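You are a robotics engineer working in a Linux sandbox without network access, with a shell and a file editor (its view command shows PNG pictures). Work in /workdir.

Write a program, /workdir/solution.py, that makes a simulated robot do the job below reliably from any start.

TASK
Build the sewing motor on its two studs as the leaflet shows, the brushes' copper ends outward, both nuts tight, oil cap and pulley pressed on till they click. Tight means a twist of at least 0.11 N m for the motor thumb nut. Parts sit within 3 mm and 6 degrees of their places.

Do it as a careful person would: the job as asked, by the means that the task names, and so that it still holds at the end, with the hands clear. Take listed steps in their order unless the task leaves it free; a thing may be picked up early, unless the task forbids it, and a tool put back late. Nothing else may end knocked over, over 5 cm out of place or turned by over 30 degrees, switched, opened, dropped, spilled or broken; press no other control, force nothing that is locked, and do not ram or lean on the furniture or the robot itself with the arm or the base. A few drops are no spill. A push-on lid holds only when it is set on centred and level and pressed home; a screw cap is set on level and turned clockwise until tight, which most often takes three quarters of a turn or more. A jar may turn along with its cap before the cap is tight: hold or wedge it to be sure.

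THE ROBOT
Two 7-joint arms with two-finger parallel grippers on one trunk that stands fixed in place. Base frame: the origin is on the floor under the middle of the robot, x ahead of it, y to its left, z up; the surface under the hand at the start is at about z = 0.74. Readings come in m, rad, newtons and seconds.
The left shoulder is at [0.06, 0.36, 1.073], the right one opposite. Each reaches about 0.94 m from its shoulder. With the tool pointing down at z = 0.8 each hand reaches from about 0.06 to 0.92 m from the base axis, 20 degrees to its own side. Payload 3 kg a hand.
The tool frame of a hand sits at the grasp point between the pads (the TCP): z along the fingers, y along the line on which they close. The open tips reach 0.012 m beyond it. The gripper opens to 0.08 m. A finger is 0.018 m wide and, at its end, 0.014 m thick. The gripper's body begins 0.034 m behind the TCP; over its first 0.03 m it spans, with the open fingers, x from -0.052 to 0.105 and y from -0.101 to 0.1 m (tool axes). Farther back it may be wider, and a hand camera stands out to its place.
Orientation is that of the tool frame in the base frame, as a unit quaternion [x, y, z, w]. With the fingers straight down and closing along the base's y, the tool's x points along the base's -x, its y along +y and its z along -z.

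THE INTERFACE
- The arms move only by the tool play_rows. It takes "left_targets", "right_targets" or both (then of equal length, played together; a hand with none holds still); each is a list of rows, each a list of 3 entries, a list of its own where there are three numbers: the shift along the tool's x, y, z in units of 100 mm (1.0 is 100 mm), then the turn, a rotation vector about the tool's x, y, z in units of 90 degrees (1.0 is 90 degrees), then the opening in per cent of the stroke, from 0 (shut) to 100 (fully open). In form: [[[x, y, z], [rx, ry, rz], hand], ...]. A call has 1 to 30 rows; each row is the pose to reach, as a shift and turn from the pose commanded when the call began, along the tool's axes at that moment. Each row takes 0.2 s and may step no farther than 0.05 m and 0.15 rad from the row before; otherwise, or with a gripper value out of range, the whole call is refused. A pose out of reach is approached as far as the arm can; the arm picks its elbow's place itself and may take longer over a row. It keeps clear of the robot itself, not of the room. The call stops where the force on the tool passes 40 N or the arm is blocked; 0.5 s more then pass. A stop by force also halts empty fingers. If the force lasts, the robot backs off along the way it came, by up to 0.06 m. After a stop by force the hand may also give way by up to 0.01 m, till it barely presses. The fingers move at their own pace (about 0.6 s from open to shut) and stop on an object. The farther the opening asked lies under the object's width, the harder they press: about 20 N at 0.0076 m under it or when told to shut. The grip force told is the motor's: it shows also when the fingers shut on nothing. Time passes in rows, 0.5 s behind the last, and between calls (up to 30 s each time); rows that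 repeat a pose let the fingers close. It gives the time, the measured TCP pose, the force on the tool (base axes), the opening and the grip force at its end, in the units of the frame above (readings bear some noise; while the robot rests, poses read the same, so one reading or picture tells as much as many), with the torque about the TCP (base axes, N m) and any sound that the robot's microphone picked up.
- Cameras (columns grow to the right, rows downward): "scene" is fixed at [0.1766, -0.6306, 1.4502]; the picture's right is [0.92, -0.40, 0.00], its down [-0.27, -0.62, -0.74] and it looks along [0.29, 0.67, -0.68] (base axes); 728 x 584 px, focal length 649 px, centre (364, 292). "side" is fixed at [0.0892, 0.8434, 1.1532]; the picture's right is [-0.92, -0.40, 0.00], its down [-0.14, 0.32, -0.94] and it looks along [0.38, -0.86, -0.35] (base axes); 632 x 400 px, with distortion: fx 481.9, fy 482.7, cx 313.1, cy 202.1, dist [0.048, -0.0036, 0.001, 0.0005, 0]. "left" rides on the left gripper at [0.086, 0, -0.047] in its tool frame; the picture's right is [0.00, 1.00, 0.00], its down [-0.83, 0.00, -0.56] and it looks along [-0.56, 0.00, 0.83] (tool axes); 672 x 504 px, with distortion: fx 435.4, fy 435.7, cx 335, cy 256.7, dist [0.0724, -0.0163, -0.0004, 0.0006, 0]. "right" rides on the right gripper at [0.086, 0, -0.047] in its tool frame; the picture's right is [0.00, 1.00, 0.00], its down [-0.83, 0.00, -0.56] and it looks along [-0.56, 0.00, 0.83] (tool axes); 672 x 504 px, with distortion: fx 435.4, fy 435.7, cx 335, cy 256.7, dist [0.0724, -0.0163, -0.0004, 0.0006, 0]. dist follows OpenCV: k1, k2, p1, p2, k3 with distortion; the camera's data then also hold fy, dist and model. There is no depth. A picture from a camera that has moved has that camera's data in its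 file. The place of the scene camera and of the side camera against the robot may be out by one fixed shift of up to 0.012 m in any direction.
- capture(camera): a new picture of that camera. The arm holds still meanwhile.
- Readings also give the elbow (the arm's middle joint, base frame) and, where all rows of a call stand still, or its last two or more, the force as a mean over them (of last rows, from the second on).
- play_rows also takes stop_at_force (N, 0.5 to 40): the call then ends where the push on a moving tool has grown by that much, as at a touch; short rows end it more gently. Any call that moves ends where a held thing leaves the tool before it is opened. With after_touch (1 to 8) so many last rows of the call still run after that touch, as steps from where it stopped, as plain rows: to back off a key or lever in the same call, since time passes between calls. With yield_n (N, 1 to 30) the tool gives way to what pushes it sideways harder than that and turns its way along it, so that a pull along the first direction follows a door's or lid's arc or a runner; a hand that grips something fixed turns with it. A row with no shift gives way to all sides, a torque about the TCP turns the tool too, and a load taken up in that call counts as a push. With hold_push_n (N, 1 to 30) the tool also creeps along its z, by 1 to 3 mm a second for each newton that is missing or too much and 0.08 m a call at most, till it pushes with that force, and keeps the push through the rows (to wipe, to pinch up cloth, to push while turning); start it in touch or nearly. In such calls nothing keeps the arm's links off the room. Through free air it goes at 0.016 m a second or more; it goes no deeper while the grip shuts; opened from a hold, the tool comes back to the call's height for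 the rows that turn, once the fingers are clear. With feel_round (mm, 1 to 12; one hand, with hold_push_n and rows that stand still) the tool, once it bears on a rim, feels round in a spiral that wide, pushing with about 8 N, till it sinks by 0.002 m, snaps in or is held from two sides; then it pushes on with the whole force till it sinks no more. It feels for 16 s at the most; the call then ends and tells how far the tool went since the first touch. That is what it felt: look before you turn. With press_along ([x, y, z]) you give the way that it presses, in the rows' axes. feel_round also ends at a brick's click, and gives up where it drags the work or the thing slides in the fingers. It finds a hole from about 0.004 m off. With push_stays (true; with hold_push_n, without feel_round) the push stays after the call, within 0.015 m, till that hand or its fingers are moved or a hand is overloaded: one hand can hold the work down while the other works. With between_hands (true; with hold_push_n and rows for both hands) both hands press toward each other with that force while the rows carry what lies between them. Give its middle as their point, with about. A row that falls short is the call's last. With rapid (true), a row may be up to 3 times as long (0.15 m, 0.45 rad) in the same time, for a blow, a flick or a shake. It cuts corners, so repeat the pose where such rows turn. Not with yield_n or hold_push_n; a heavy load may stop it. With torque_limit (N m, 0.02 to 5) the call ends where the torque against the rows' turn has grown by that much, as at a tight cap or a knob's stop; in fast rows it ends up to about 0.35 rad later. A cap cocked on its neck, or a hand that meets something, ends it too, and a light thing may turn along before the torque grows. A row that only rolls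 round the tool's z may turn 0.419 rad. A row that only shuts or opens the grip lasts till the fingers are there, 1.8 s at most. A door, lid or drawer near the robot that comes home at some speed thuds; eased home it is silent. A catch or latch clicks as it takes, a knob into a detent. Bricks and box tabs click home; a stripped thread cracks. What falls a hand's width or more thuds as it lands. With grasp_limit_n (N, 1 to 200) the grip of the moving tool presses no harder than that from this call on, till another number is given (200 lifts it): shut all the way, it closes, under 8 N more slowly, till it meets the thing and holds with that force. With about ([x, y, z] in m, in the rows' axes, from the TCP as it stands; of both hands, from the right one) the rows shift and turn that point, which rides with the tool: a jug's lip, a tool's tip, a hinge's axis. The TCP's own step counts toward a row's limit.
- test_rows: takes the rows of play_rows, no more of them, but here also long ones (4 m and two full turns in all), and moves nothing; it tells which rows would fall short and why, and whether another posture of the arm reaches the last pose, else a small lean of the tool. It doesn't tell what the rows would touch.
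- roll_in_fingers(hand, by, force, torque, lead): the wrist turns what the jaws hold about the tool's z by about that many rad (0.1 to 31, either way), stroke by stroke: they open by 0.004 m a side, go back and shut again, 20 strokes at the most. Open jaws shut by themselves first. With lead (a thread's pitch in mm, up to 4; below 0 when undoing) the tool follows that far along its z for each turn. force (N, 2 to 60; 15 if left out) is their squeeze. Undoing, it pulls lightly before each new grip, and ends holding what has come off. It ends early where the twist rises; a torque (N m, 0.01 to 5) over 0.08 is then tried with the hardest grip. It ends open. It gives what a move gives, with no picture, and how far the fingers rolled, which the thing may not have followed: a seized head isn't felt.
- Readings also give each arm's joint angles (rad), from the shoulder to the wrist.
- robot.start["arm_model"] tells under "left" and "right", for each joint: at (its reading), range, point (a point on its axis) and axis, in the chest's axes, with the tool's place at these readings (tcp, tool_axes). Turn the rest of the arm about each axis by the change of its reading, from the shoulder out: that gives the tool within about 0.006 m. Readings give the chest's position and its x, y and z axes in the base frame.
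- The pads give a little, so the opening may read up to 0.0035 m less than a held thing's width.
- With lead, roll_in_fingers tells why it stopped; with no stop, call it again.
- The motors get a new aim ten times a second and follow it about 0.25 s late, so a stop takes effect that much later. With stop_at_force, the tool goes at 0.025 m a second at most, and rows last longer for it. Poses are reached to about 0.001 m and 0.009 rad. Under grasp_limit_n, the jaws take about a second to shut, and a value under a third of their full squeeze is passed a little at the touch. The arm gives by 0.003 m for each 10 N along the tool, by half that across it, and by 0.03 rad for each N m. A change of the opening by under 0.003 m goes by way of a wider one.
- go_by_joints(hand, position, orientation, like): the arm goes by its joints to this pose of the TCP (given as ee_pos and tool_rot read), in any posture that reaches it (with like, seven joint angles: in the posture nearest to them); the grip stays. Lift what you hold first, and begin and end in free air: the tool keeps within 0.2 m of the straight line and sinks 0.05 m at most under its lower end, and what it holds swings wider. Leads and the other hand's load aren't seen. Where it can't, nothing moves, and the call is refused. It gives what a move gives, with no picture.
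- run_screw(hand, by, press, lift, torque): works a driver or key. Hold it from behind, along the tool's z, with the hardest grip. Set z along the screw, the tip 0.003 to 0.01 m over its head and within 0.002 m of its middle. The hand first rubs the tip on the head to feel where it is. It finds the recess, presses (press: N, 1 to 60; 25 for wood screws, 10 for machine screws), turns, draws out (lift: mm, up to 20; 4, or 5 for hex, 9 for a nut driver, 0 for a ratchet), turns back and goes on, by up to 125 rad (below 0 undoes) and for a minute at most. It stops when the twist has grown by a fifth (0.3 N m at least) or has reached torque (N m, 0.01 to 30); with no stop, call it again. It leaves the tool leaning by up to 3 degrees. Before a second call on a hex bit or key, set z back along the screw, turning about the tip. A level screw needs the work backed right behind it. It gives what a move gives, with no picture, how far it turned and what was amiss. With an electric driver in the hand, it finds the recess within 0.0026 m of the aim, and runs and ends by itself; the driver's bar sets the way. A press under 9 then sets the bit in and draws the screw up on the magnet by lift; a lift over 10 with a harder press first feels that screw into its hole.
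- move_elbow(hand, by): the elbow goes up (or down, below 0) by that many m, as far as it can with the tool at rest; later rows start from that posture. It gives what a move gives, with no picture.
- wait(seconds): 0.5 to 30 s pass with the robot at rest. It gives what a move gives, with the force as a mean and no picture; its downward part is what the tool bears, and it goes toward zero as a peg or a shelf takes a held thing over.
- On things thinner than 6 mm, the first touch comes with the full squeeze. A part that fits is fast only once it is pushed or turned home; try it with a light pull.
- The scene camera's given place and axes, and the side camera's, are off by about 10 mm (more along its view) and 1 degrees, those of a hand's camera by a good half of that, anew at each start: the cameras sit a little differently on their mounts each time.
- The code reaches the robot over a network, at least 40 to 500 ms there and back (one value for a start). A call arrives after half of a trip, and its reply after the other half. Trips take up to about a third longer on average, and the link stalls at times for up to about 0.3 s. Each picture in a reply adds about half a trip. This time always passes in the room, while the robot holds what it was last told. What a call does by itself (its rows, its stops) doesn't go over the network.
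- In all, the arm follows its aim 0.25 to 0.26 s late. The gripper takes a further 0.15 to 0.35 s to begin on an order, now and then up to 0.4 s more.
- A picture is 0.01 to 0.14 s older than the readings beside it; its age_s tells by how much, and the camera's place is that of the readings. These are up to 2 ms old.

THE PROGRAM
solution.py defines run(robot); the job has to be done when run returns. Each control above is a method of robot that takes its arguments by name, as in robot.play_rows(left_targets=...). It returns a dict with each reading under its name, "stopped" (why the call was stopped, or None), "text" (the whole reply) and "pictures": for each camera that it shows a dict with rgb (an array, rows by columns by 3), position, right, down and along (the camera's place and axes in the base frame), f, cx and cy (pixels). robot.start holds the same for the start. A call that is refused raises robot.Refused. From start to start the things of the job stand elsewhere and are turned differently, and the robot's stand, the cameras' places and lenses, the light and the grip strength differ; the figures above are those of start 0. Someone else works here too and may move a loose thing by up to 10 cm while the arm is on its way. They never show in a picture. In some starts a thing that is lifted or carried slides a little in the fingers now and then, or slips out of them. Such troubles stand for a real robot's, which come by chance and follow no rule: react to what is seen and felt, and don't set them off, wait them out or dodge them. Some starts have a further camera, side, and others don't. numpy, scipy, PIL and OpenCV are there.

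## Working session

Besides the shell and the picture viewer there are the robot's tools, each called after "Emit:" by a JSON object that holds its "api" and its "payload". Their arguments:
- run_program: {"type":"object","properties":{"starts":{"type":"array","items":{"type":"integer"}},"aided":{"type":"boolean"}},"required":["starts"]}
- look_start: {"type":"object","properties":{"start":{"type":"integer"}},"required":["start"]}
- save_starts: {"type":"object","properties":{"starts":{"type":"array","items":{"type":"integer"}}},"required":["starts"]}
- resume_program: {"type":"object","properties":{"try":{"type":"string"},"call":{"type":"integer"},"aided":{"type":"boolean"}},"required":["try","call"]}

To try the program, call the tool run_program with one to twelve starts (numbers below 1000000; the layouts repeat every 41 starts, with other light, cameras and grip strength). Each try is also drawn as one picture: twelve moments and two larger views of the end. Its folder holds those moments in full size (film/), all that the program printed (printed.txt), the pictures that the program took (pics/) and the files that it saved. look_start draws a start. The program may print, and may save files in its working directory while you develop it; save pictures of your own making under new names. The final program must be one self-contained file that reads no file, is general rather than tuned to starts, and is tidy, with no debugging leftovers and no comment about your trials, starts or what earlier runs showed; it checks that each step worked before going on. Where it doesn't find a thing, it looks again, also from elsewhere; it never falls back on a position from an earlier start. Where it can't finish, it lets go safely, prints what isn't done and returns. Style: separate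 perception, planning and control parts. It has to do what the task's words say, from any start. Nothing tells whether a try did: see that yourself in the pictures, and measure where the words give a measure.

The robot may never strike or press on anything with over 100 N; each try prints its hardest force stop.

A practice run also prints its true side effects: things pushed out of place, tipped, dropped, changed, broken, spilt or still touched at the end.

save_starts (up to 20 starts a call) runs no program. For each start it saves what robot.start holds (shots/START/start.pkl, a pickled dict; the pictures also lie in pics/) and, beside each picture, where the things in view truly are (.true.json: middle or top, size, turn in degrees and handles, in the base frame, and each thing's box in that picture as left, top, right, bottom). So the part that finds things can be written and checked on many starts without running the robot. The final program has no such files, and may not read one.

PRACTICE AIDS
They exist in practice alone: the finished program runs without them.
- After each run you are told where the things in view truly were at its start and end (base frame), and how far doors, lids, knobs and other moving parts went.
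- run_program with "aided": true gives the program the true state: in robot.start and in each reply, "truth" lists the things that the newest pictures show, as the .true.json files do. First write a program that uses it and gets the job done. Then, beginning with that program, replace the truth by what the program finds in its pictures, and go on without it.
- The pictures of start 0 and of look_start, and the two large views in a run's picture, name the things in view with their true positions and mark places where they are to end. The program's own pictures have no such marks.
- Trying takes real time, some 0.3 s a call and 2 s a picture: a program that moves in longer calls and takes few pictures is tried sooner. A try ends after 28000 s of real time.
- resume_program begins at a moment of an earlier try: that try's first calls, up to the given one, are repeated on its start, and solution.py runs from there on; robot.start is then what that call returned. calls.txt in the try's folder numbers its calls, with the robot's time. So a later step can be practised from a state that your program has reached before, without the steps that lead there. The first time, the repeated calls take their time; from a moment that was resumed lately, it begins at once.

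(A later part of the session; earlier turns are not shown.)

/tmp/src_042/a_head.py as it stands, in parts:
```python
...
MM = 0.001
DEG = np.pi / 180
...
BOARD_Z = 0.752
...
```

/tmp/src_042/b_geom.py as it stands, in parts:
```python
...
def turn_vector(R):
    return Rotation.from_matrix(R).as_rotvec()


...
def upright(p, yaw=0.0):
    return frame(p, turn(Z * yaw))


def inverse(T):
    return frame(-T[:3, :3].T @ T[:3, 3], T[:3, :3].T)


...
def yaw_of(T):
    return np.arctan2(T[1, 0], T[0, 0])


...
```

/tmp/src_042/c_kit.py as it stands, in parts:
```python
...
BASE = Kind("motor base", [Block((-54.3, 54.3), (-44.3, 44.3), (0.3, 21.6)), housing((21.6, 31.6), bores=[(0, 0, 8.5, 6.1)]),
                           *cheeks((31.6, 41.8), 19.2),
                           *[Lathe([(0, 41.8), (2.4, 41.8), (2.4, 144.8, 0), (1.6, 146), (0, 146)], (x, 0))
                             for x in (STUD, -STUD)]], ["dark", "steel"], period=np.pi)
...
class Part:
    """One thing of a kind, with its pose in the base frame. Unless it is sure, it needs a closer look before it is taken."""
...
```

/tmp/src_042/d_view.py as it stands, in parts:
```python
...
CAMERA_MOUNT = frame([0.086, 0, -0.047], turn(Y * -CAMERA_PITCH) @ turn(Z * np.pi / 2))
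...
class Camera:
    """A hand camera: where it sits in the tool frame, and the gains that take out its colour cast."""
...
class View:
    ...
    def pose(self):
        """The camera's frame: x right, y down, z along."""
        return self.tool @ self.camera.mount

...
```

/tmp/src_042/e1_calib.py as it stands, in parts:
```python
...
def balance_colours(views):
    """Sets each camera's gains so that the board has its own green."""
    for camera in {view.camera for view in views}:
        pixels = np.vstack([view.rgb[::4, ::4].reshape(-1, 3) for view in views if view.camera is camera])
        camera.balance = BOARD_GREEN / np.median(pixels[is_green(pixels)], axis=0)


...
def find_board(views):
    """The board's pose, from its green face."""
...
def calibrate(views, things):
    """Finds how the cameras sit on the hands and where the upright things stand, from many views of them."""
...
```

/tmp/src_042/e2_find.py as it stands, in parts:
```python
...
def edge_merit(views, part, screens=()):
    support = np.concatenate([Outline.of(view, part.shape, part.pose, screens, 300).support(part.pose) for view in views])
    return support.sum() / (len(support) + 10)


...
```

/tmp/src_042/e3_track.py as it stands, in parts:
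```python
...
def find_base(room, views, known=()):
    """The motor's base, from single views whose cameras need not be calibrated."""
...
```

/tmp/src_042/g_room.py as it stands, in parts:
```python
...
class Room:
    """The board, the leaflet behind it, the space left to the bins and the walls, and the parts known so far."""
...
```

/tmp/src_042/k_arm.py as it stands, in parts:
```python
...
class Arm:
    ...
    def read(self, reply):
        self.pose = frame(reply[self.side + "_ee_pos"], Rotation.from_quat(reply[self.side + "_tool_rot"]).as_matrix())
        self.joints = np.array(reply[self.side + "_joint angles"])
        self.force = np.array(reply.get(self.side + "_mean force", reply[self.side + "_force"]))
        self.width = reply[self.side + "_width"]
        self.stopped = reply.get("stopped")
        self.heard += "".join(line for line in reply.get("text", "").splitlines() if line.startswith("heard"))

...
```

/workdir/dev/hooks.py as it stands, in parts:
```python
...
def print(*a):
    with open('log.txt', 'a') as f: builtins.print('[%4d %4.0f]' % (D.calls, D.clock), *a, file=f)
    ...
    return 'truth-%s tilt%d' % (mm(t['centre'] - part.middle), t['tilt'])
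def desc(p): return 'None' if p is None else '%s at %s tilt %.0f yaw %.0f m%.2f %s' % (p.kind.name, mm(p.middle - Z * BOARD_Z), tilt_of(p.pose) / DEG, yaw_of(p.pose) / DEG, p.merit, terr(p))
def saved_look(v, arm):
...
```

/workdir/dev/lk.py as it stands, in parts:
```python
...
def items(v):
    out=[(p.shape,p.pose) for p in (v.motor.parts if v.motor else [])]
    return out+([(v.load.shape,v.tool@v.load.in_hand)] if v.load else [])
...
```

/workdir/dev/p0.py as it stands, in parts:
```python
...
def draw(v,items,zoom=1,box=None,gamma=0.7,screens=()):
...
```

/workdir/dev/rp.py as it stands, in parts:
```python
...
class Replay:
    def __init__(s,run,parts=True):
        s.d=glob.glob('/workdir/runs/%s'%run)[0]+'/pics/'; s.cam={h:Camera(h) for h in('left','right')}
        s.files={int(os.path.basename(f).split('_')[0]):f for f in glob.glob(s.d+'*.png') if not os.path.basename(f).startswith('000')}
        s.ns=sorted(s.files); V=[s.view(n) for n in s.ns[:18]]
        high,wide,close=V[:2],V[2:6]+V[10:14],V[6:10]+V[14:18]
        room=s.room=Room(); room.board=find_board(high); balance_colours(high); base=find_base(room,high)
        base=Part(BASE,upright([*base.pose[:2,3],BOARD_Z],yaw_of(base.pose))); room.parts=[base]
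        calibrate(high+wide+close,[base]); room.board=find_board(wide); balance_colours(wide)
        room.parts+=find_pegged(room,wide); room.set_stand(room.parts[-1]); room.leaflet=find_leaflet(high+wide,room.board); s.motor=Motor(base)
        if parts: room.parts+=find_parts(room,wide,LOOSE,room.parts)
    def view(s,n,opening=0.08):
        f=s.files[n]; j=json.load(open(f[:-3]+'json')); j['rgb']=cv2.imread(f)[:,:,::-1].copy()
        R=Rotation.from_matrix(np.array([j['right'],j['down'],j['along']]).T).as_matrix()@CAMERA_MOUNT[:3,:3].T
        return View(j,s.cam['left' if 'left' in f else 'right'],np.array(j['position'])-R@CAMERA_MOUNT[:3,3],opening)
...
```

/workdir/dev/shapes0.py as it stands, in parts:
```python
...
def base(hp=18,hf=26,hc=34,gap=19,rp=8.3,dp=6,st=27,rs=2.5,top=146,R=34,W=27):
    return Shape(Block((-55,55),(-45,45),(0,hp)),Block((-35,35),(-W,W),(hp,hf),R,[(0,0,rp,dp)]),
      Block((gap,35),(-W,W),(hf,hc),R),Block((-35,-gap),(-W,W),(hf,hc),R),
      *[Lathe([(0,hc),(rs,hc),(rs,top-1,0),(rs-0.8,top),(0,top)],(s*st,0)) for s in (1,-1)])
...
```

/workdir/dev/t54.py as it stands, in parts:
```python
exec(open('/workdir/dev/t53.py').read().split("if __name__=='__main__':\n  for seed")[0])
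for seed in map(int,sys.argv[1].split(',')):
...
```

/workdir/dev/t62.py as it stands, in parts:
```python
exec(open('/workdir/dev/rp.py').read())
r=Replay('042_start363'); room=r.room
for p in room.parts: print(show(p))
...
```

View /tmp/ends.png

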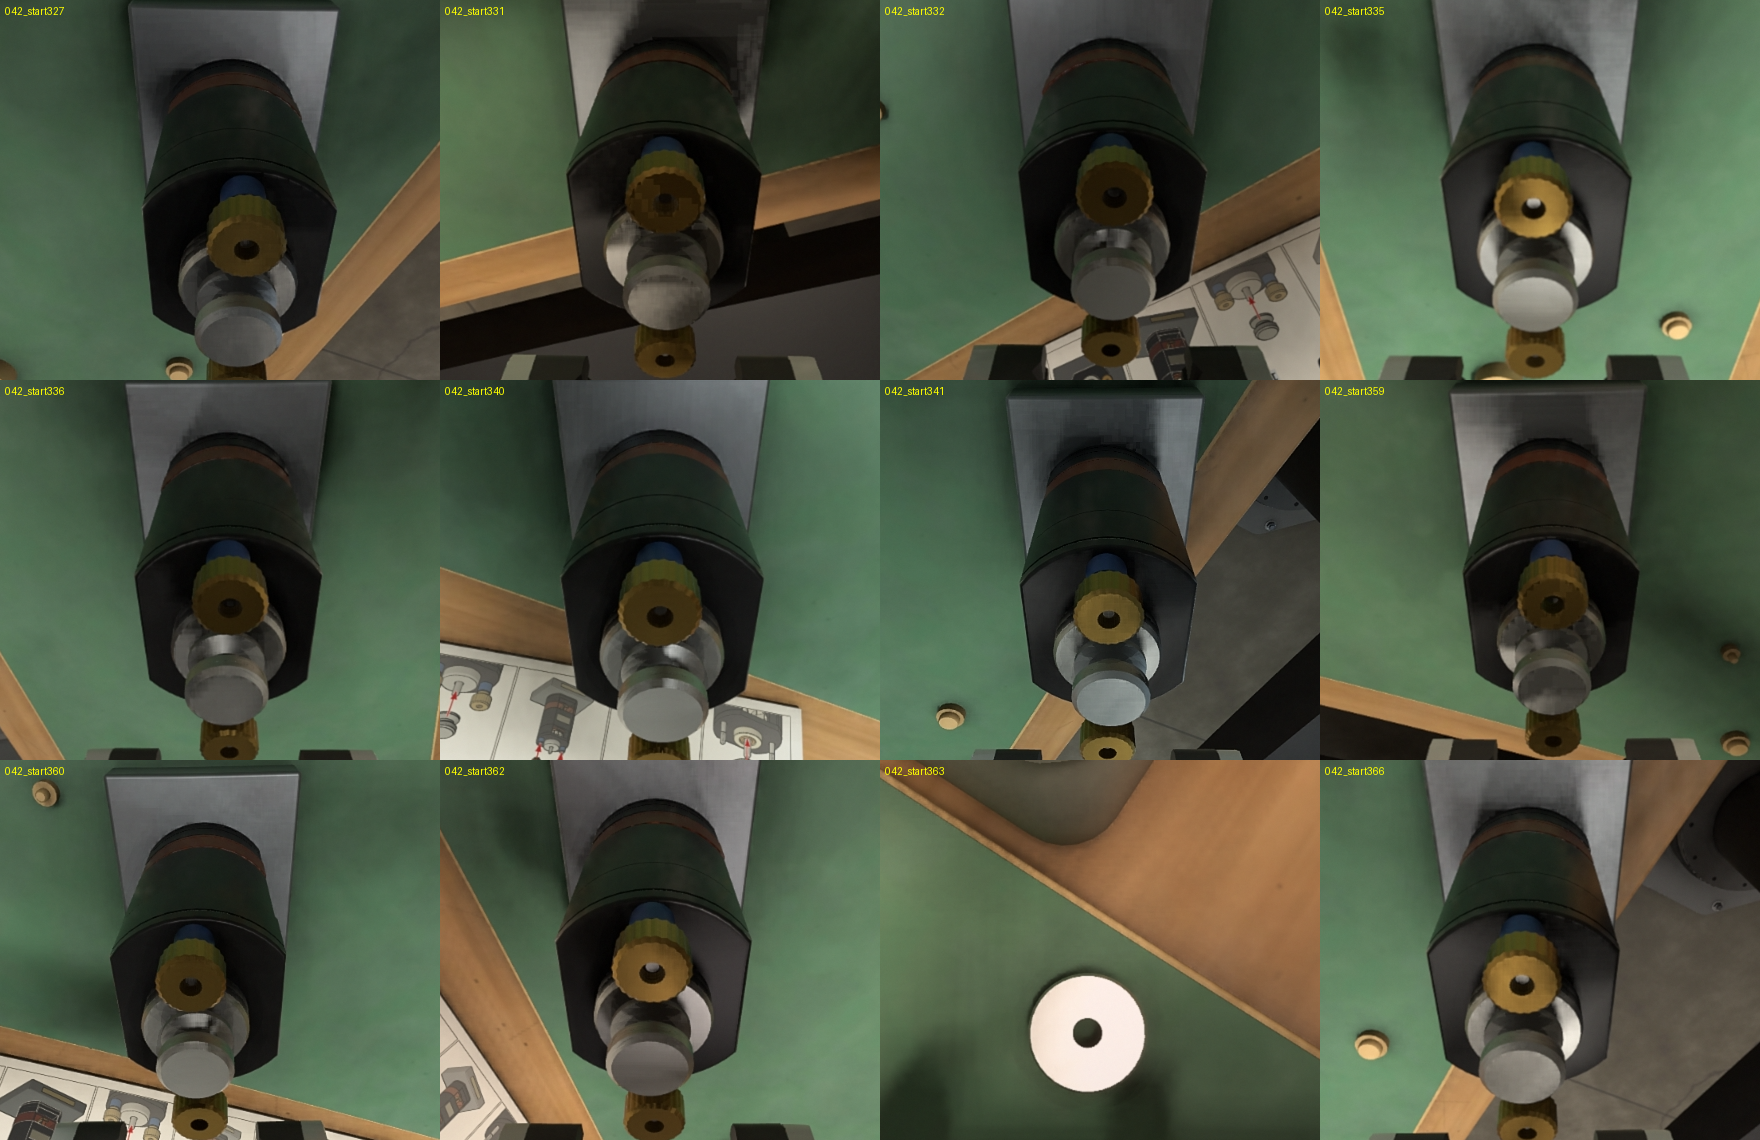

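```bash
cd /workdir; export OMP_NUM_THREADS=1 OPENBLAS_NUM_THREADS=1; cat src/e1_calib.py; sed -n 75,227p src/d_view.py; cat > dev/t63.py <<'E'
exec(open('/workdir/dev/rp.py').read())
r=Replay('042_start363',False); room=r.room; base=r.motor.base
for h,c in r.cam.items(): d=inverse(CAMERA_MOUNT)@c.mount; print(h,d[:3,3]/MM,turn_vector(d[:3,:3])/DEG)
ims=[]
for n in r.ns[:18]:
    v=r.view(n); print(n,v.camera.side,v.tool[:3,3],v.tool[:3,2],'yaw %.0f'%(yaw_of(v.tool)/DEG),'m %.2f'%edge_merit([v],base))
    if n in r.ns[6:10]+r.ns[14:18]: ims.append(cv2.resize(draw(v,[(base.shape,base.pose)]),(448,336),interpolation=cv2.INTER_AREA))
cv2.imwrite('/tmp/c363.png',np.vstack([np.hstack(ims[:4]),np.hstack(ims[4:])])[:,:,::-1])
E
time python dev/t63.py
```

```text
# ======================================================================================
# Perception: the board, and how the cameras sit
# ======================================================================================

def top_view(view, origin, half, pitch, z):
    """The picture laid out on the level z round origin (rows along its x): colours, and where it is known."""
    x, y = np.meshgrid(*[np.arange(-h, h + pitch / 2, pitch) for h in half], indexing="ij")
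    pixels = view.project(apply(frame([*origin[:2, 3], z], origin[:3, :3]), np.stack([x, y, 0 * x], -1)))
    return view.sample(view.rgb, pixels).astype(np.float32), view.shows(pixels)


def is_green(rgb):
    r, g, b = np.moveaxis(np.asarray(rgb, np.float32), -1, 0)
    return (g > 1.12 * r + 2) & (g > 1.08 * b + 2)


def balance_colours(views):
    """Sets each camera's gains so that the board has its own green."""
    for camera in {view.camera for view in views}:
        pixels = np.vstack([view.rgb[::4, ::4].reshape(-1, 3) for view in views if view.camera is camera])
        camera.balance = BOARD_GREEN / np.median(pixels[is_green(pixels)], axis=0)


def find_strip(views, marks, around, half, z, size, merit_of, yaws):
    """Where a rectangle of that size stands out best in a map of the pixels that marks picks: (merit, pose)."""
    pitch, half = 0.003, np.array(half)
    tops = [top_view(view, around, half, pitch, z) for view in views]
    votes = np.sign(sum(known * (2.0 * marks(rgb) - 1) for rgb, known in tops)).astype(np.float32)
    cells, middle = np.round(np.array(size) / pitch / 2).astype(int) * 2 + 1, (np.array(votes.shape) - 1) / 2
    best = -np.inf, None
    for yaw in yaws:
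        warp = cv2.getRotationMatrix2D(tuple(middle[::-1]), -yaw / DEG, 1)
        merit = merit_of(cv2.blur(cv2.warpAffine(votes, warp, votes.shape[::-1]), tuple(cells[::-1]),
                                  borderType=cv2.BORDER_CONSTANT))
        if merit.max() > best[0]:
            offset = (np.array(np.unravel_index(merit.argmax(), merit.shape)) - middle) * pitch
            best = merit.max(), upright([*around[:2, 3], z], yaw_of(around) + yaw) @ frame([*offset, 0])
    return best


def find_board(views):
    """The board's pose, from its green face."""
    merit, pose = find_strip(views, is_green, frame([0.55, 0, 0]), (0.51, 0.9), BOARD_Z, 2 * BOARD_HALF - 0.008,
                             lambda inside: inside, np.arange(-15, 16) * DEG)
    if merit < 0.45:
        raise Trouble("the board isn't in sight")
    return pose


def find_leaflet(views, board):
    """The middle of the leaflet's foot, where its paper meets the table; None if it isn't clear."""
    def is_paper(rgb):
        return (rgb[..., 0] < 1.4 * rgb[..., 2]) & (rgb[..., 0] > 0.9 * rgb[..., 1]) & (rgb.min(-1) > 45)

    merit, pose = find_strip(views, is_paper, board @ frame(X * (BOARD_HALF[0] + 0.06)), (0.15, 0.48), TABLE_Z,
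                             (0.009, 2 * LEAFLET_HALF), lambda paper: paper - np.roll(paper, 3, axis=0),
                             np.arange(-15, 15.1, 0.5) * DEG)
    return pose @ frame(X * -0.0045) if merit > 0.9 else None


def finger_edges(opening):
    """The straight edges that a hand camera sees of its own fingers, in the tool frame."""
    h = opening / 2 / MM
    lines = [((h + 1.5, 9.7), (h + 8.5, 9.7)), ((h + 9.6, -2), (h + 9.6, 8)), ((h + 14.45, -2), (h + 14.45, 8))]
    edges = np.vstack([line_edge((8.8, s * a[0], a[1]), (8.8, s * b[0], b[1]), 0.8) for a, b in lines for s in (1, -1)])
    return edges * [MM, MM, MM, 1, 1, 1]


def calibrate(views, things):
    """Finds how the cameras sit on the hands and where the upright things stand, from many views of them."""
    cameras = list({view.camera.side: view.camera for view in views}.values())
    prior = np.r_[np.tile([8 * MM] * 3 + [1 * DEG] * 3, len(cameras)), np.tile([0.05, 0.05, 0.3], len(things)),
                  np.full(3 * len(views), 0.1 * MM)]
    first_thing, first_view = 6 * len(cameras), 6 * len(cameras) + 3 * len(things)
    offset = np.zeros(len(prior))

    def equations(k, outline, pose, reach):
        view = outline.view
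        if reach > 10:
            normals = outline.placed(pose)[1]
            shift, merit = outline.slide(pose, reach)
            misses, weights = normals @ shift, np.full(len(normals), merit ** 2)
        else:
            normals, misses, weights = outline.match(pose, reach)
        points, pulls = outline.pulls(pose, normals)
        slopes = np.zeros((len(points), len(prior)))
        slopes[:, 6 * cameras.index(view.camera):][:, :6] = -leverage(points, pulls, view.eye, view.tool[:3, :3])
        if k is not None:
            slopes[:, first_thing + 3 * k:][:, :3] = leverage(points, pulls, pose[:3, 3])[:, [0, 1, 5]]
            slopes[:, first_view + 3 * views.index(view):][:, :3] = -pulls
        return misses, weights, slopes

    for stage, reach in enumerate((40, 12, 5, 3, 3, 2, 2, 2)):
        if stage in (0, 2, 5):
            for view in views:
                view.mask_fingers()
            outlines = [(k, Outline.of(view, thing.shape, thing.pose, [t for t in things if t is not thing]))
                        for view in views for k, thing in enumerate(things)]
        rows = [equations(k, outline, things[k].pose, reach) for k, outline in outlines
                if len(outline.points) > (150 if reach > 10 else 20)]
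        if stage > 3:
            rows += [equations(None, Outline(view, finger_edges(view.opening)), view.tool, 2 * reach) for view in views]
        step = robust_step(*map(np.concatenate, zip(*rows)), max(1.0, reach / 2), prior, offset)
        offset += step
        for k, camera in enumerate(cameras):
            camera.mount = nudged(camera.mount, step[6 * k:6 * k + 6])
        for k, thing in enumerate(things):
            x, y, yaw = step[first_thing + 3 * k:][:3]
            thing.pose = nudged(thing.pose, np.array([x, y, 0, 0, 0, yaw]))
        for k, view in enumerate(views):
            view.tool = shifted(view.tool, step[first_view + 3 * k:][:3])
        k1, k2, p1, p2, k3 = self.dist
        r2 = x * x + y * y
        gain = 1 + r2 * (k1 + r2 * (k2 + r2 * k3))
        return np.stack([x * gain + 2 * p1 * x * y + p2 * (r2 + 2 * x * x),
                         y * gain + 2 * p2 * x * y + p1 * (r2 + 2 * y * y)], -1) * self.focal + self.centre

    def on_plane(self, pixels, z):
        K = np.array([[self.focal[0], 0, self.centre[0]], [0, self.focal[1], self.centre[1]], [0, 0, 1]])
        flat = cv2.undistortPoints(np.array(pixels, float).reshape(-1, 1, 2), K, self.dist).reshape(-1, 2)
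        rays = np.c_[flat, np.ones(len(flat))] @ self.pose[:3, :3].T
        return self.eye + rays * ((z - self.eye[2]) / np.minimum(rays[:, 2:], -1e-3))

    def scale_at(self, point):
        """Pixels per metre."""
        return self.focal[0] / max((point - self.eye) @ self.pose[:3, 2], 0.02)

    @staticmethod
    def sample(image, pixels):
        pixels = np.asarray(pixels, np.float32)
        flat = pixels.reshape(-1, 2)
        padded = np.zeros((max(1, -(-len(flat) // 256)) * 256, 2), np.float32)
        padded[:len(flat)] = flat
        out = cv2.remap(image, padded.reshape(-1, 256, 2), None, cv2.INTER_LINEAR)
        return out.reshape((-1,) + image.shape[2:])[:len(flat)].reshape(pixels.shape[:-1] + image.shape[2:])

    def shows(self, pixels):
        return self.sample(self.usable, pixels) > 0

    def tints(self, pixels):
        """The colours at these pixels as log(red / green), log(blue / green) and log(green)."""
        r, g, b = np.log(self.sample(self.rgb, pixels) * self.camera.balance + 6).T
        return np.c_[r - g, b - g, g]

    def coloured(self, pixels, colours):
        """For each pixel, whether it has one of the colours rather than that of the board, the table or some other."""
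        tints = self.tints(pixels)
        own, ground = tint_gap(tints, colours), tint_gap(tints, ["board", "table"])
        return (own < 0.17) & (own < ground + 0.02) | (tints[:, 2] > 5.4) & (ground > 0.12)

    def colour_share(self, points, colours):
        """How many of the points show one of the colours."""
        pixels = self.project(points)
        hits = self.coloured(pixels[self.shows(pixels)], colours)
        return hits.sum() / max(len(hits), 1)

    def slopes(self):
        """How the colour changes along the rows and down the columns; about SLOPE_STEPS at a plain edge."""
        smooth = cv2.GaussianBlur(self.rgb.astype(np.float32), (0, 0), 0.7)
        scale = 0.045 * (cv2.GaussianBlur(smooth.mean(2), (0, 0), 6) + 45)[..., None]
        return [(cv2.Scharr(smooth, cv2.CV_32F, *d) * (self.SLOPE_STEPS / 32) / scale).astype(np.int16) for d in ((1, 0), (0, 1))]

    def edge_strength(self, pixels, normals):
        gx, gy = (self.sample(g, pixels) / np.float32(self.SLOPE_STEPS) for g in self.slopes)
        nx, ny = normals[..., :1], normals[..., 1:]
        across = np.sum((gx * nx + gy * ny) ** 2, -1)
        along = np.sum((gy * nx - gx * ny) ** 2, -1)
        return np.sqrt(np.maximum(across - 2 * along, 0) / 3)

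    def edge_maps(self):
        """For each direction of an edge's normal: how surely such an edge runs near each pixel (0 to 255), within a rim."""
        gx, gy = (g / np.float32(self.SLOPE_STEPS) for g in self.slopes)
        xx, xy, yy = ((a * b).sum(2) for a, b in ((gx, gx), (gx, gy), (gy, gy)))
        maps = []
        for angle in np.arange(self.SECTORS) * np.pi / self.SECTORS:
            c, s = np.float32(np.cos(angle)), np.float32(np.sin(angle))
            across = c * c * xx + 2 * c * s * xy + s * s * yy
            strength = np.sqrt(np.maximum(3 * across - 2 * (xx + yy), 0) / 3)
            maps.append(cv2.GaussianBlur(np.clip(strength - 0.2, 0, 1), (0, 0), 1.0) * 255)
        return np.pad(np.array(maps, np.uint8), [(0, 0), (self.RIM, self.RIM), (self.RIM, self.RIM)])


class Outline:
    """The edges of a shape that one view should show, and where the picture has them."""

    def __init__(self, view, edges):
        self.view = view
        self.points, self.ways = edges[:, :3], edges[:, 3:]

    @classmethod
    def of(cls, view, shape, pose, screens=(), most=500):
        """Leaves out what the picture doesn't hold and what the parts in screens hide."""
        edges = shape.seen_edges(apply(inverse(pose), view.eye))
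        edges = edges[view.shows(view.project(apply(pose, edges[:, :3])))]
        edges = edges[::1 + len(edges) // most]
        for other in screens:
            to_other = inverse(other.pose)
            edges = edges[~other.shape.hides(apply(to_other @ pose, edges[:, :3]), apply(to_other, view.eye))]
        return cls(view, edges)

    @classmethod
    def sketch(cls, view, shape, pose):
        return cls(view, shape.sketch(apply(inverse(pose), view.eye)))

    def placed(self, pose):
        pixels, ahead = self.view.project(apply(pose, [self.points, self.points + 1e-4 * self.ways]))
        ways = unit(ahead - pixels)
        return pixels, np.c_[-ways[:, 1], ways[:, 0]]

    def responses(self, pose, reach):
        """For each shift of up to reach pixels: how well the outline then lies on the picture's edges (0 to 1)."""
        pixels, normals = self.placed(pose)
        maps = self.view.edge_maps
        sectors = np.round(np.arctan2(normals[:, 1], normals[:, 0]) / np.pi * len(maps)).astype(int) % len(maps)
        windows = np.lib.stride_tricks.sliding_window_view(maps, (2 * reach + 1,) * 2, axis=(1, 2))
        u, v = np.round(pixels).astype(int).T + View.RIM - reach
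        ok = (u >= 0) & (v >= 0) & (u < windows.shape[2]) & (v < windows.shape[1])
        return windows[sectors[ok], v[ok], u[ok]].sum(0, dtype=np.uint32) / (255 * max(len(pixels), 1))

    def slide(self, pose, reach):
        """The shift within reach pixels that lays the outline best on the picture's edges, and its merit."""
        merits = self.responses(pose, min(reach, View.REACH))
        v, u = np.unravel_index(merits.argmax(), merits.shape)
        return np.array([u, v]) - len(merits) // 2, merits.max()

    def match(self, pose, reach):
        """For each edge point: its normal, how far along it the picture's edge lies (pixels), and a weight."""
        pixels, normals = self.placed(pose)
        steps = np.arange(-reach - 1, reach + 1.01, 0.5)
        S = self.view.edge_strength(pixels[:, None] + steps[:, None] * normals[:, None], normals[:, None])
        peak = (S[:, 1:-1] >= S[:, :-2]) & (S[:, 1:-1] > S[:, 2:])
        merit = peak * S[:, 1:-1] / (S[:, 1:-1] + 1) * np.exp(-(steps[1:-1] / reach) ** 2)
        rows, k = np.arange(len(S)), merit.argmax(1) + 1
        before, best, after = S[rows, k - 1], S[rows, k], S[rows, k + 1]
        misses = steps[k] + 0.25 * np.clip((before - after) / np.minimum(before - 2 * best + after, -1e-6), -1, 1)
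        return normals, misses, np.clip(best - 0.25, 0, 1) * (merit.max(1) > 0)

    def pulls(self, pose, normals):
        """The edge points in the base frame, and how far each goes along its normal per metre that it shifts."""
        points = apply(pose, self.points)
        pixels = self.view.project(points + 1e-6 * np.vstack([np.eye(3), [0, 0, 0]])[:, None])
        return points, np.sum((pixels[:3] - pixels[3]) * normals, -1).T / 1e-6

    def support(self, pose):
        """For each edge point, how well the picture bears it out (0 to 1)."""
        _, misses, weights = self.match(pose, 2)
        return weights * np.exp(-(misses / 1.2) ** 2)


def leverage(points, pulls, centre, axes=np.eye(3)):
    """How edge points answer to a shift and a turn about centre, both told in axes (n x 6)."""
    return np.c_[pulls @ axes, np.cross(points - centre, pulls) @ axes]


def robust_step(misses, weights, slopes, scale, prior, offset):
    """One Gauss-Newton step that plays down stray edges; prior is each unknown's spread about -offset."""
    step = np.zeros(slopes.shape[1])
    for _ in range(3):
        w = weights / (1 + ((misses - slopes @ step) / scale) ** 2) ** 2
        normal = slopes.T @ (slopes * w[:, None]) + np.diag(1 / prior ** 2)
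        step = np.linalg.solve(normal, slopes.T @ (w * misses) - offset / prior ** 2)
    return step
left [ 0.0289 -3.0359 -1.136 ] [-0.322   0.0701 -0.1269]
right [ 3.1733  0.8402 12.251 ] [-0.7651  0.4957 -0.7914]
6 left [0.5016 0.1997 1.2056] [-0.4405  0.002  -0.8977] yaw -180 m 0.69
9 right [ 0.5012 -0.2002  1.2072] [-0.4401 -0.0012 -0.898 ] yaw -180 m 0.60
14 left [0.4307 0.3179 0.9946] [-0.561  -0.002  -0.8278] yaw 180 m 0.19
18 left [0.6202 0.3176 0.9944] [-0.561  -0.0021 -0.8278] yaw 180 m 0.00
21 left [0.6204 0.0976 0.9944] [-0.5601 -0.0011 -0.8284] yaw 180 m 0.15
25 left [0.4304 0.0979 0.994 ] [-0.5615 -0.0027 -0.8275] yaw 180 m 0.53
28 left [0.314  0.0443 0.9518] [-0.0057  0.001  -1.    ] yaw 124 m 0.60
32 left [0.3054 0.0002 0.9516] [-0.0009 -0.0009 -1.    ] yaw -146 m 0.64
36 left [ 0.3495 -0.009   0.9514] [-0.0054  0.0014 -1.    ] yaw -56 m 0.53
40 left [0.3582 0.0355 0.9514] [-0.0002  0.0002 -1.    ] yaw 34 m 0.61
45 right [ 0.4297 -0.3422  0.9957] [-0.5614  0.0002 -0.8276] yaw -180 m 0.00
48 right [ 0.6198 -0.3427  0.9956] [-0.5615  0.0001 -0.8275] yaw -180 m 0.00
52 right [ 0.6196 -0.1223  0.9957] [-0.5612 -0.0005 -0.8277] yaw -180 m 0.00
55 right [ 0.4294 -0.1224  0.9955] [-0.5612 -0.0004 -0.8277] yaw -180 m 0.14
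59 right [0.3132 0.0441 0.9528] [-0.0024 -0.0027 -1.    ] yaw 124 m 0.34
63 right [0.3048 0.     0.9527] [ 0.0024 -0.0002 -1.    ] yaw -146 m 0.24
66 right [ 0.3488 -0.008   0.9528] [-0.0021  0.0043 -1.    ] yaw -56 m 0.33
70 right [0.3576 0.0357 0.9532] [ 0.0003 -0.0027 -1.    ] yaw 34 m 0.26
real	0m4.700s
user	0m4.385s
sys	0m0.274s
```

View /tmp/c363.png

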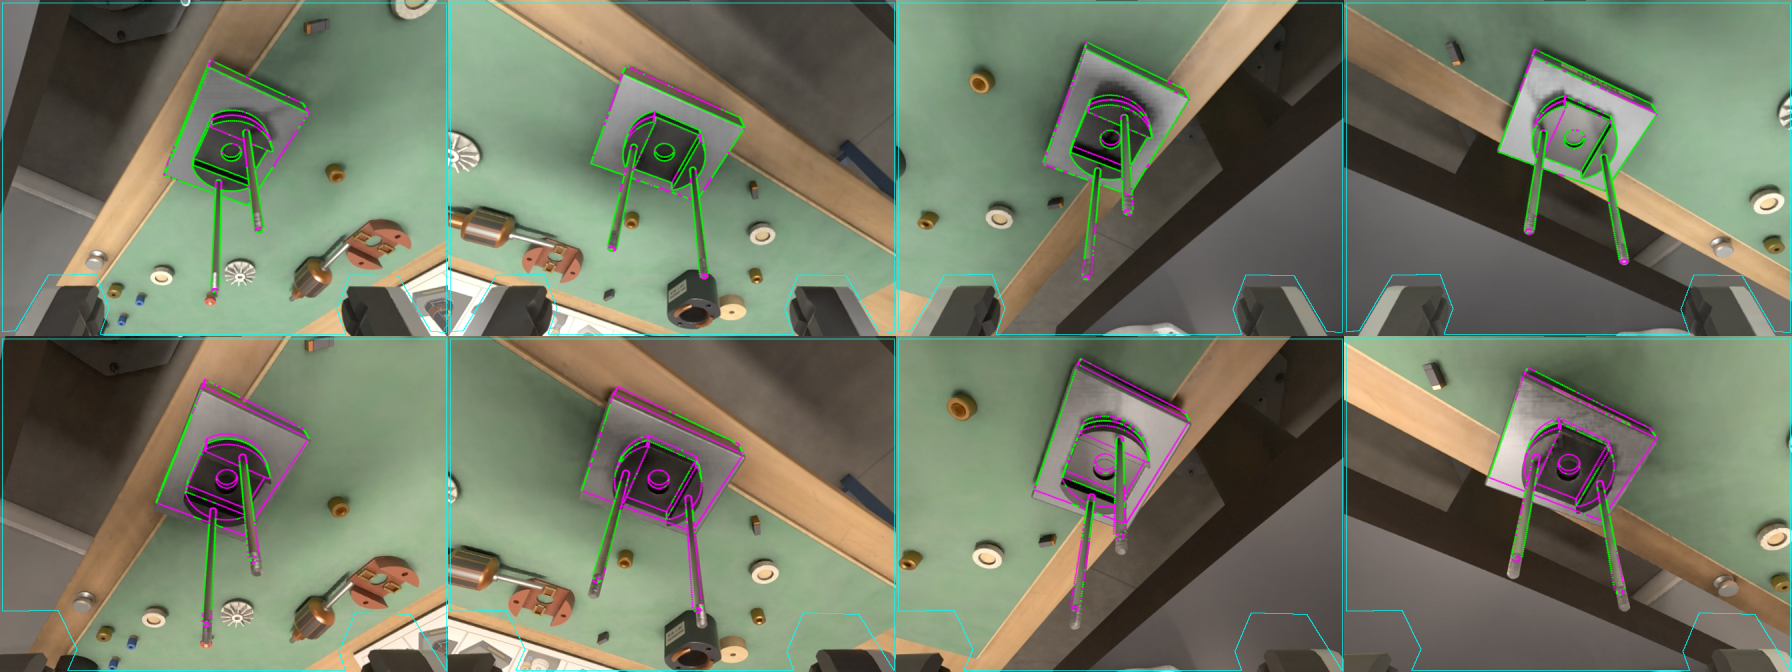

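```bash
cd /workdir; export OMP_NUM_THREADS=1 OPENBLAS_NUM_THREADS=1; cat > dev/t64.py <<'E'
exec(open('/workdir/dev/rp.py').read())
import time
def cal(run,init=None):
    s=Replay.__new__(Replay); s.d=run+'/pics/'; s.cam={h:Camera(h) for h in('left','right')}
    s.files={int(os.path.basename(f).split('_')[0]):f for f in glob.glob(s.d+'*.png') if not os.path.basename(f).startswith('000')}
    s.ns=sorted(s.files); V=[s.view(n) for n in s.ns[:18]]
    if init:
        for h in init: s.cam[h].mount=init[h]
    high,wide,close=V[:2],V[2:6]+V[10:14],V[6:10]+V[14:18]
    room=Room(); room.board=find_board(high); balance_colours(high); base=find_base(room,high)
    base=Part(BASE,upright([*base.pose[:2,3],BOARD_Z],yaw_of(base.pose)))
    t=time.time(); calibrate(high+wide+close,[base]); t=time.time()-t
    out=os.path.basename(run)
    for h,c in s.cam.items():
        d=inverse(CAMERA_MOUNT)@c.mount
        out+=' | %s %s m %s'%(np.round(d[:3,3]/MM,1),np.round(turn_vector(d[:3,:3])/DEG,1),np.round([edge_merit([v],base) for v in close if v.camera is c],2))
    print(out,'%.1fs'%t,flush=True); return s
if __name__=='__main__':
    for pat in sys.argv[1:]:
        for run in sorted(glob.glob('/workdir/runs/'+pat)):
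            try: cal(run)
            except Exception as e: print(run,repr(e))
E
(python dev/t64.py '042_*' > /tmp/a.txt 2>&1 & python dev/t64.py '040_*' > /tmp/b.txt 2>&1; wait); cat /tmp/a.txt /tmp/b.txt
```

```text
042_start327 | [ 7.1 -4.2  8.6] [ 0.5 -0.1  0.3] m [0.56 0.52 0.4  0.58] | [-5.2 -2.8  4.5] [-0.4  0.   0.2] m [0.56 0.59 0.55 0.55] 1.4s
042_start331 | [0.1 4.6 6.4] [0.5 0.1 0.1] m [0.57 0.59 0.58 0.67] | [0.7 5.5 5.3] [ 0.2 -0.7  0.1] m [0.52 0.61 0.48 0.48] 1.3s
042_start332 | [-2.7  6.  -0.1] [ 0.1 -0.3  0.1] m [0.55 0.57 0.51 0.58] | [-5.1 -1.9 -9. ] [-0.5 -0.1 -0.4] m [0.62 0.53 0.55 0.54] 1.4s
042_start335 | [-0.3 -0.6 -9.7] [-0.2 -0.  -0. ] m [0.55 0.61 0.47 0.58] | [1.5 4.5 2. ] [ 0.2 -0.2  0.2] m [0.53 0.62 0.59 0.58] 1.3s
042_start336 | [-0.7  0.6  0.2] [-0.3 -0.8  0.1] m [0.59 0.63 0.51 0.59] | [ 0.6 -2.7  5.9] [ 0.4  0.1 -0.1] m [0.57 0.6  0.55 0.62] 1.4s
042_start340 | [-0.5 -3.8  5.3] [ 0.1  0.2 -0.3] m [0.59 0.64 0.56 0.54] | [-0.8 -2.2  8.9] [ 0.1  0.2 -0.4] m [0.57 0.62 0.52 0.65] 1.3s
042_start341 | [-5.9  2.5  1.1] [-0.2  0.1  0.2] m [0.54 0.57 0.53 0.65] | [-1.  -2.3 -6.4] [-0.2 -0.3  0.2] m [0.6  0.61 0.57 0.56] 1.2s
042_start359 | [-5.6 -3.4  7.5] [-0.4 -0.  -0.5] m [0.56 0.6  0.53 0.56] | [-3.4 -0.2 -8.6] [-0.2 -0.7  0.6] m [0.55 0.61 0.51 0.63] 1.3s
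042_start360 | [ 6.8  0.9 -7.6] [ 0.5 -0.1  0.1] m [0.59 0.64 0.57 0.6 ] | [-0.5  2.6  2.3] [-0.   0.8  0.5] m [0.55 0.59 0.56 0.63] 1.4s
042_start362 | [ 3.5 -1.8 -1.6] [0.1 0.  0. ] m [0.49 0.6  0.47 0.56] | [0.8 3.2 5.9] [-0.4 -0.2 -0.1] m [0.51 0.64 0.56 0.62] 1.4s
042_start363 | [ 0.  -3.  -1.1] [-0.3  0.1 -0.1] m [0.6  0.64 0.55 0.64] | [ 3.2  0.8 12.3] [-0.8  0.5 -0.8] m [0.34 0.23 0.34 0.29] 1.4s
042_start366 | [-1.   5.  -2.9] [ 0.  -0.4 -0.2] m [0.57 0.59 0.53 0.66] | [4.2 1.3 4.1] [-0.3 -0.   0.7] m [0.57 0.61 0.56 0.61] 1.4s
040_start295 | [3.2 8.3 2. ] [0.5 0.6 0.1] m [0.61 0.67 0.49 0.63] | [-2.8  3.4  6. ] [0.6 0.6 0. ] m [0.51 0.58 0.52 0.61] 1.4s
040_start296 | [ 0.4 -0.2 -1. ] [ 1.  -0.   0.2] m [0.49 0.58 0.48 0.59] | [ 1.5  2.5 -7.6] [-0.2 -0.1 -0.1] m [0.57 0.57 0.63 0.56] 1.4s
040_start297 | [0.8 0.7 1.2] [-0.5 -0.2  0. ] m [0.56 0.57 0.54 0.68] | [-5.9  1.6  0. ] [-0.5 -0.3 -0.4] m [0.51 0.61 0.5  0.57] 1.3s
040_start301 | [ 0.9 -3.4 -7.3] [-0.3  0.2 -0.4] m [0.6  0.56 0.52 0.61] | [ 3.6 -4.1 -3.2] [0.8 0.4 0.8] m [0.57 0.55 0.54 0.52] 1.4s
040_start303 | [  5.    3.7 -16.1] [-0.2 -0.3  0.6] m [0.53 0.57 0.46 0.53] | [ 4.  -4.5 -3.9] [-0.1 -0.   0.6] m [0.57 0.57 0.56 0.56] 1.4s
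040_start306 | [-4.6 -2.4  3.7] [ 0.   0.1 -0.1] m [0.54 0.61 0.53 0.56] | [ 3.6  5.7 -3.1] [-0.5 -0.  -0.3] m [0.59 0.65 0.6  0.58] 1.3s
040_start311 | [ -3.1  -0.1 -13.7] [ 0.3 -0.1 -0.6] m [0.58 0.56 0.57 0.61] | [-2.7  3.6  7.6] [-0.5  0.5  0.3] m [0.54 0.59 0.53 0.55] 1.3s
040_start312 | [ 4.1 -2.5  0.6] [ 0.2  0.1 -0. ] m [0.5  0.6  0.43 0.56] | [ 3.3  0.  -4.4] [0.1 0.1 0.1] m [0.62 0.68 0.56 0.57] 1.3s
040_start313 | [10.1 -1.1 -4.1] [ 0.2 -0.   0.3] m [0.6  0.64 0.53 0.6 ] | [-4.5 -4.3  1.2] [-0.2 -0.4  0.2] m [0.55 0.63 0.59 0.57] 1.4s
040_start314 | [-1.9 -0.   5.4] [-0.8  0.5 -0.3] m [0.53 0.61 0.53 0.55] | [ 0.7 -1.2  9. ] [0.1 0.  0.1] m [0.55 0.65 0.59 0.61] 1.5s
040_start316 | [-2.7  3.1 14.8] [ 0.5  0.4 -0.3] m [0.57 0.66 0.58 0.56] | [-5.5  3.6  7.8] [0.9 0.  0.1] m [0.54 0.65 0.57 0.57] 1.5s
040_start317 | [-0.3 -0.7  0. ] [ 0.2 -0.2 -0.5] m [0.58 0.57 0.51 0.52] | [-1.2  1.6 -1.8] [ 0.5 -0.3 -0.5] m [0.61 0.61 0.54 0.62] 1.5s
```

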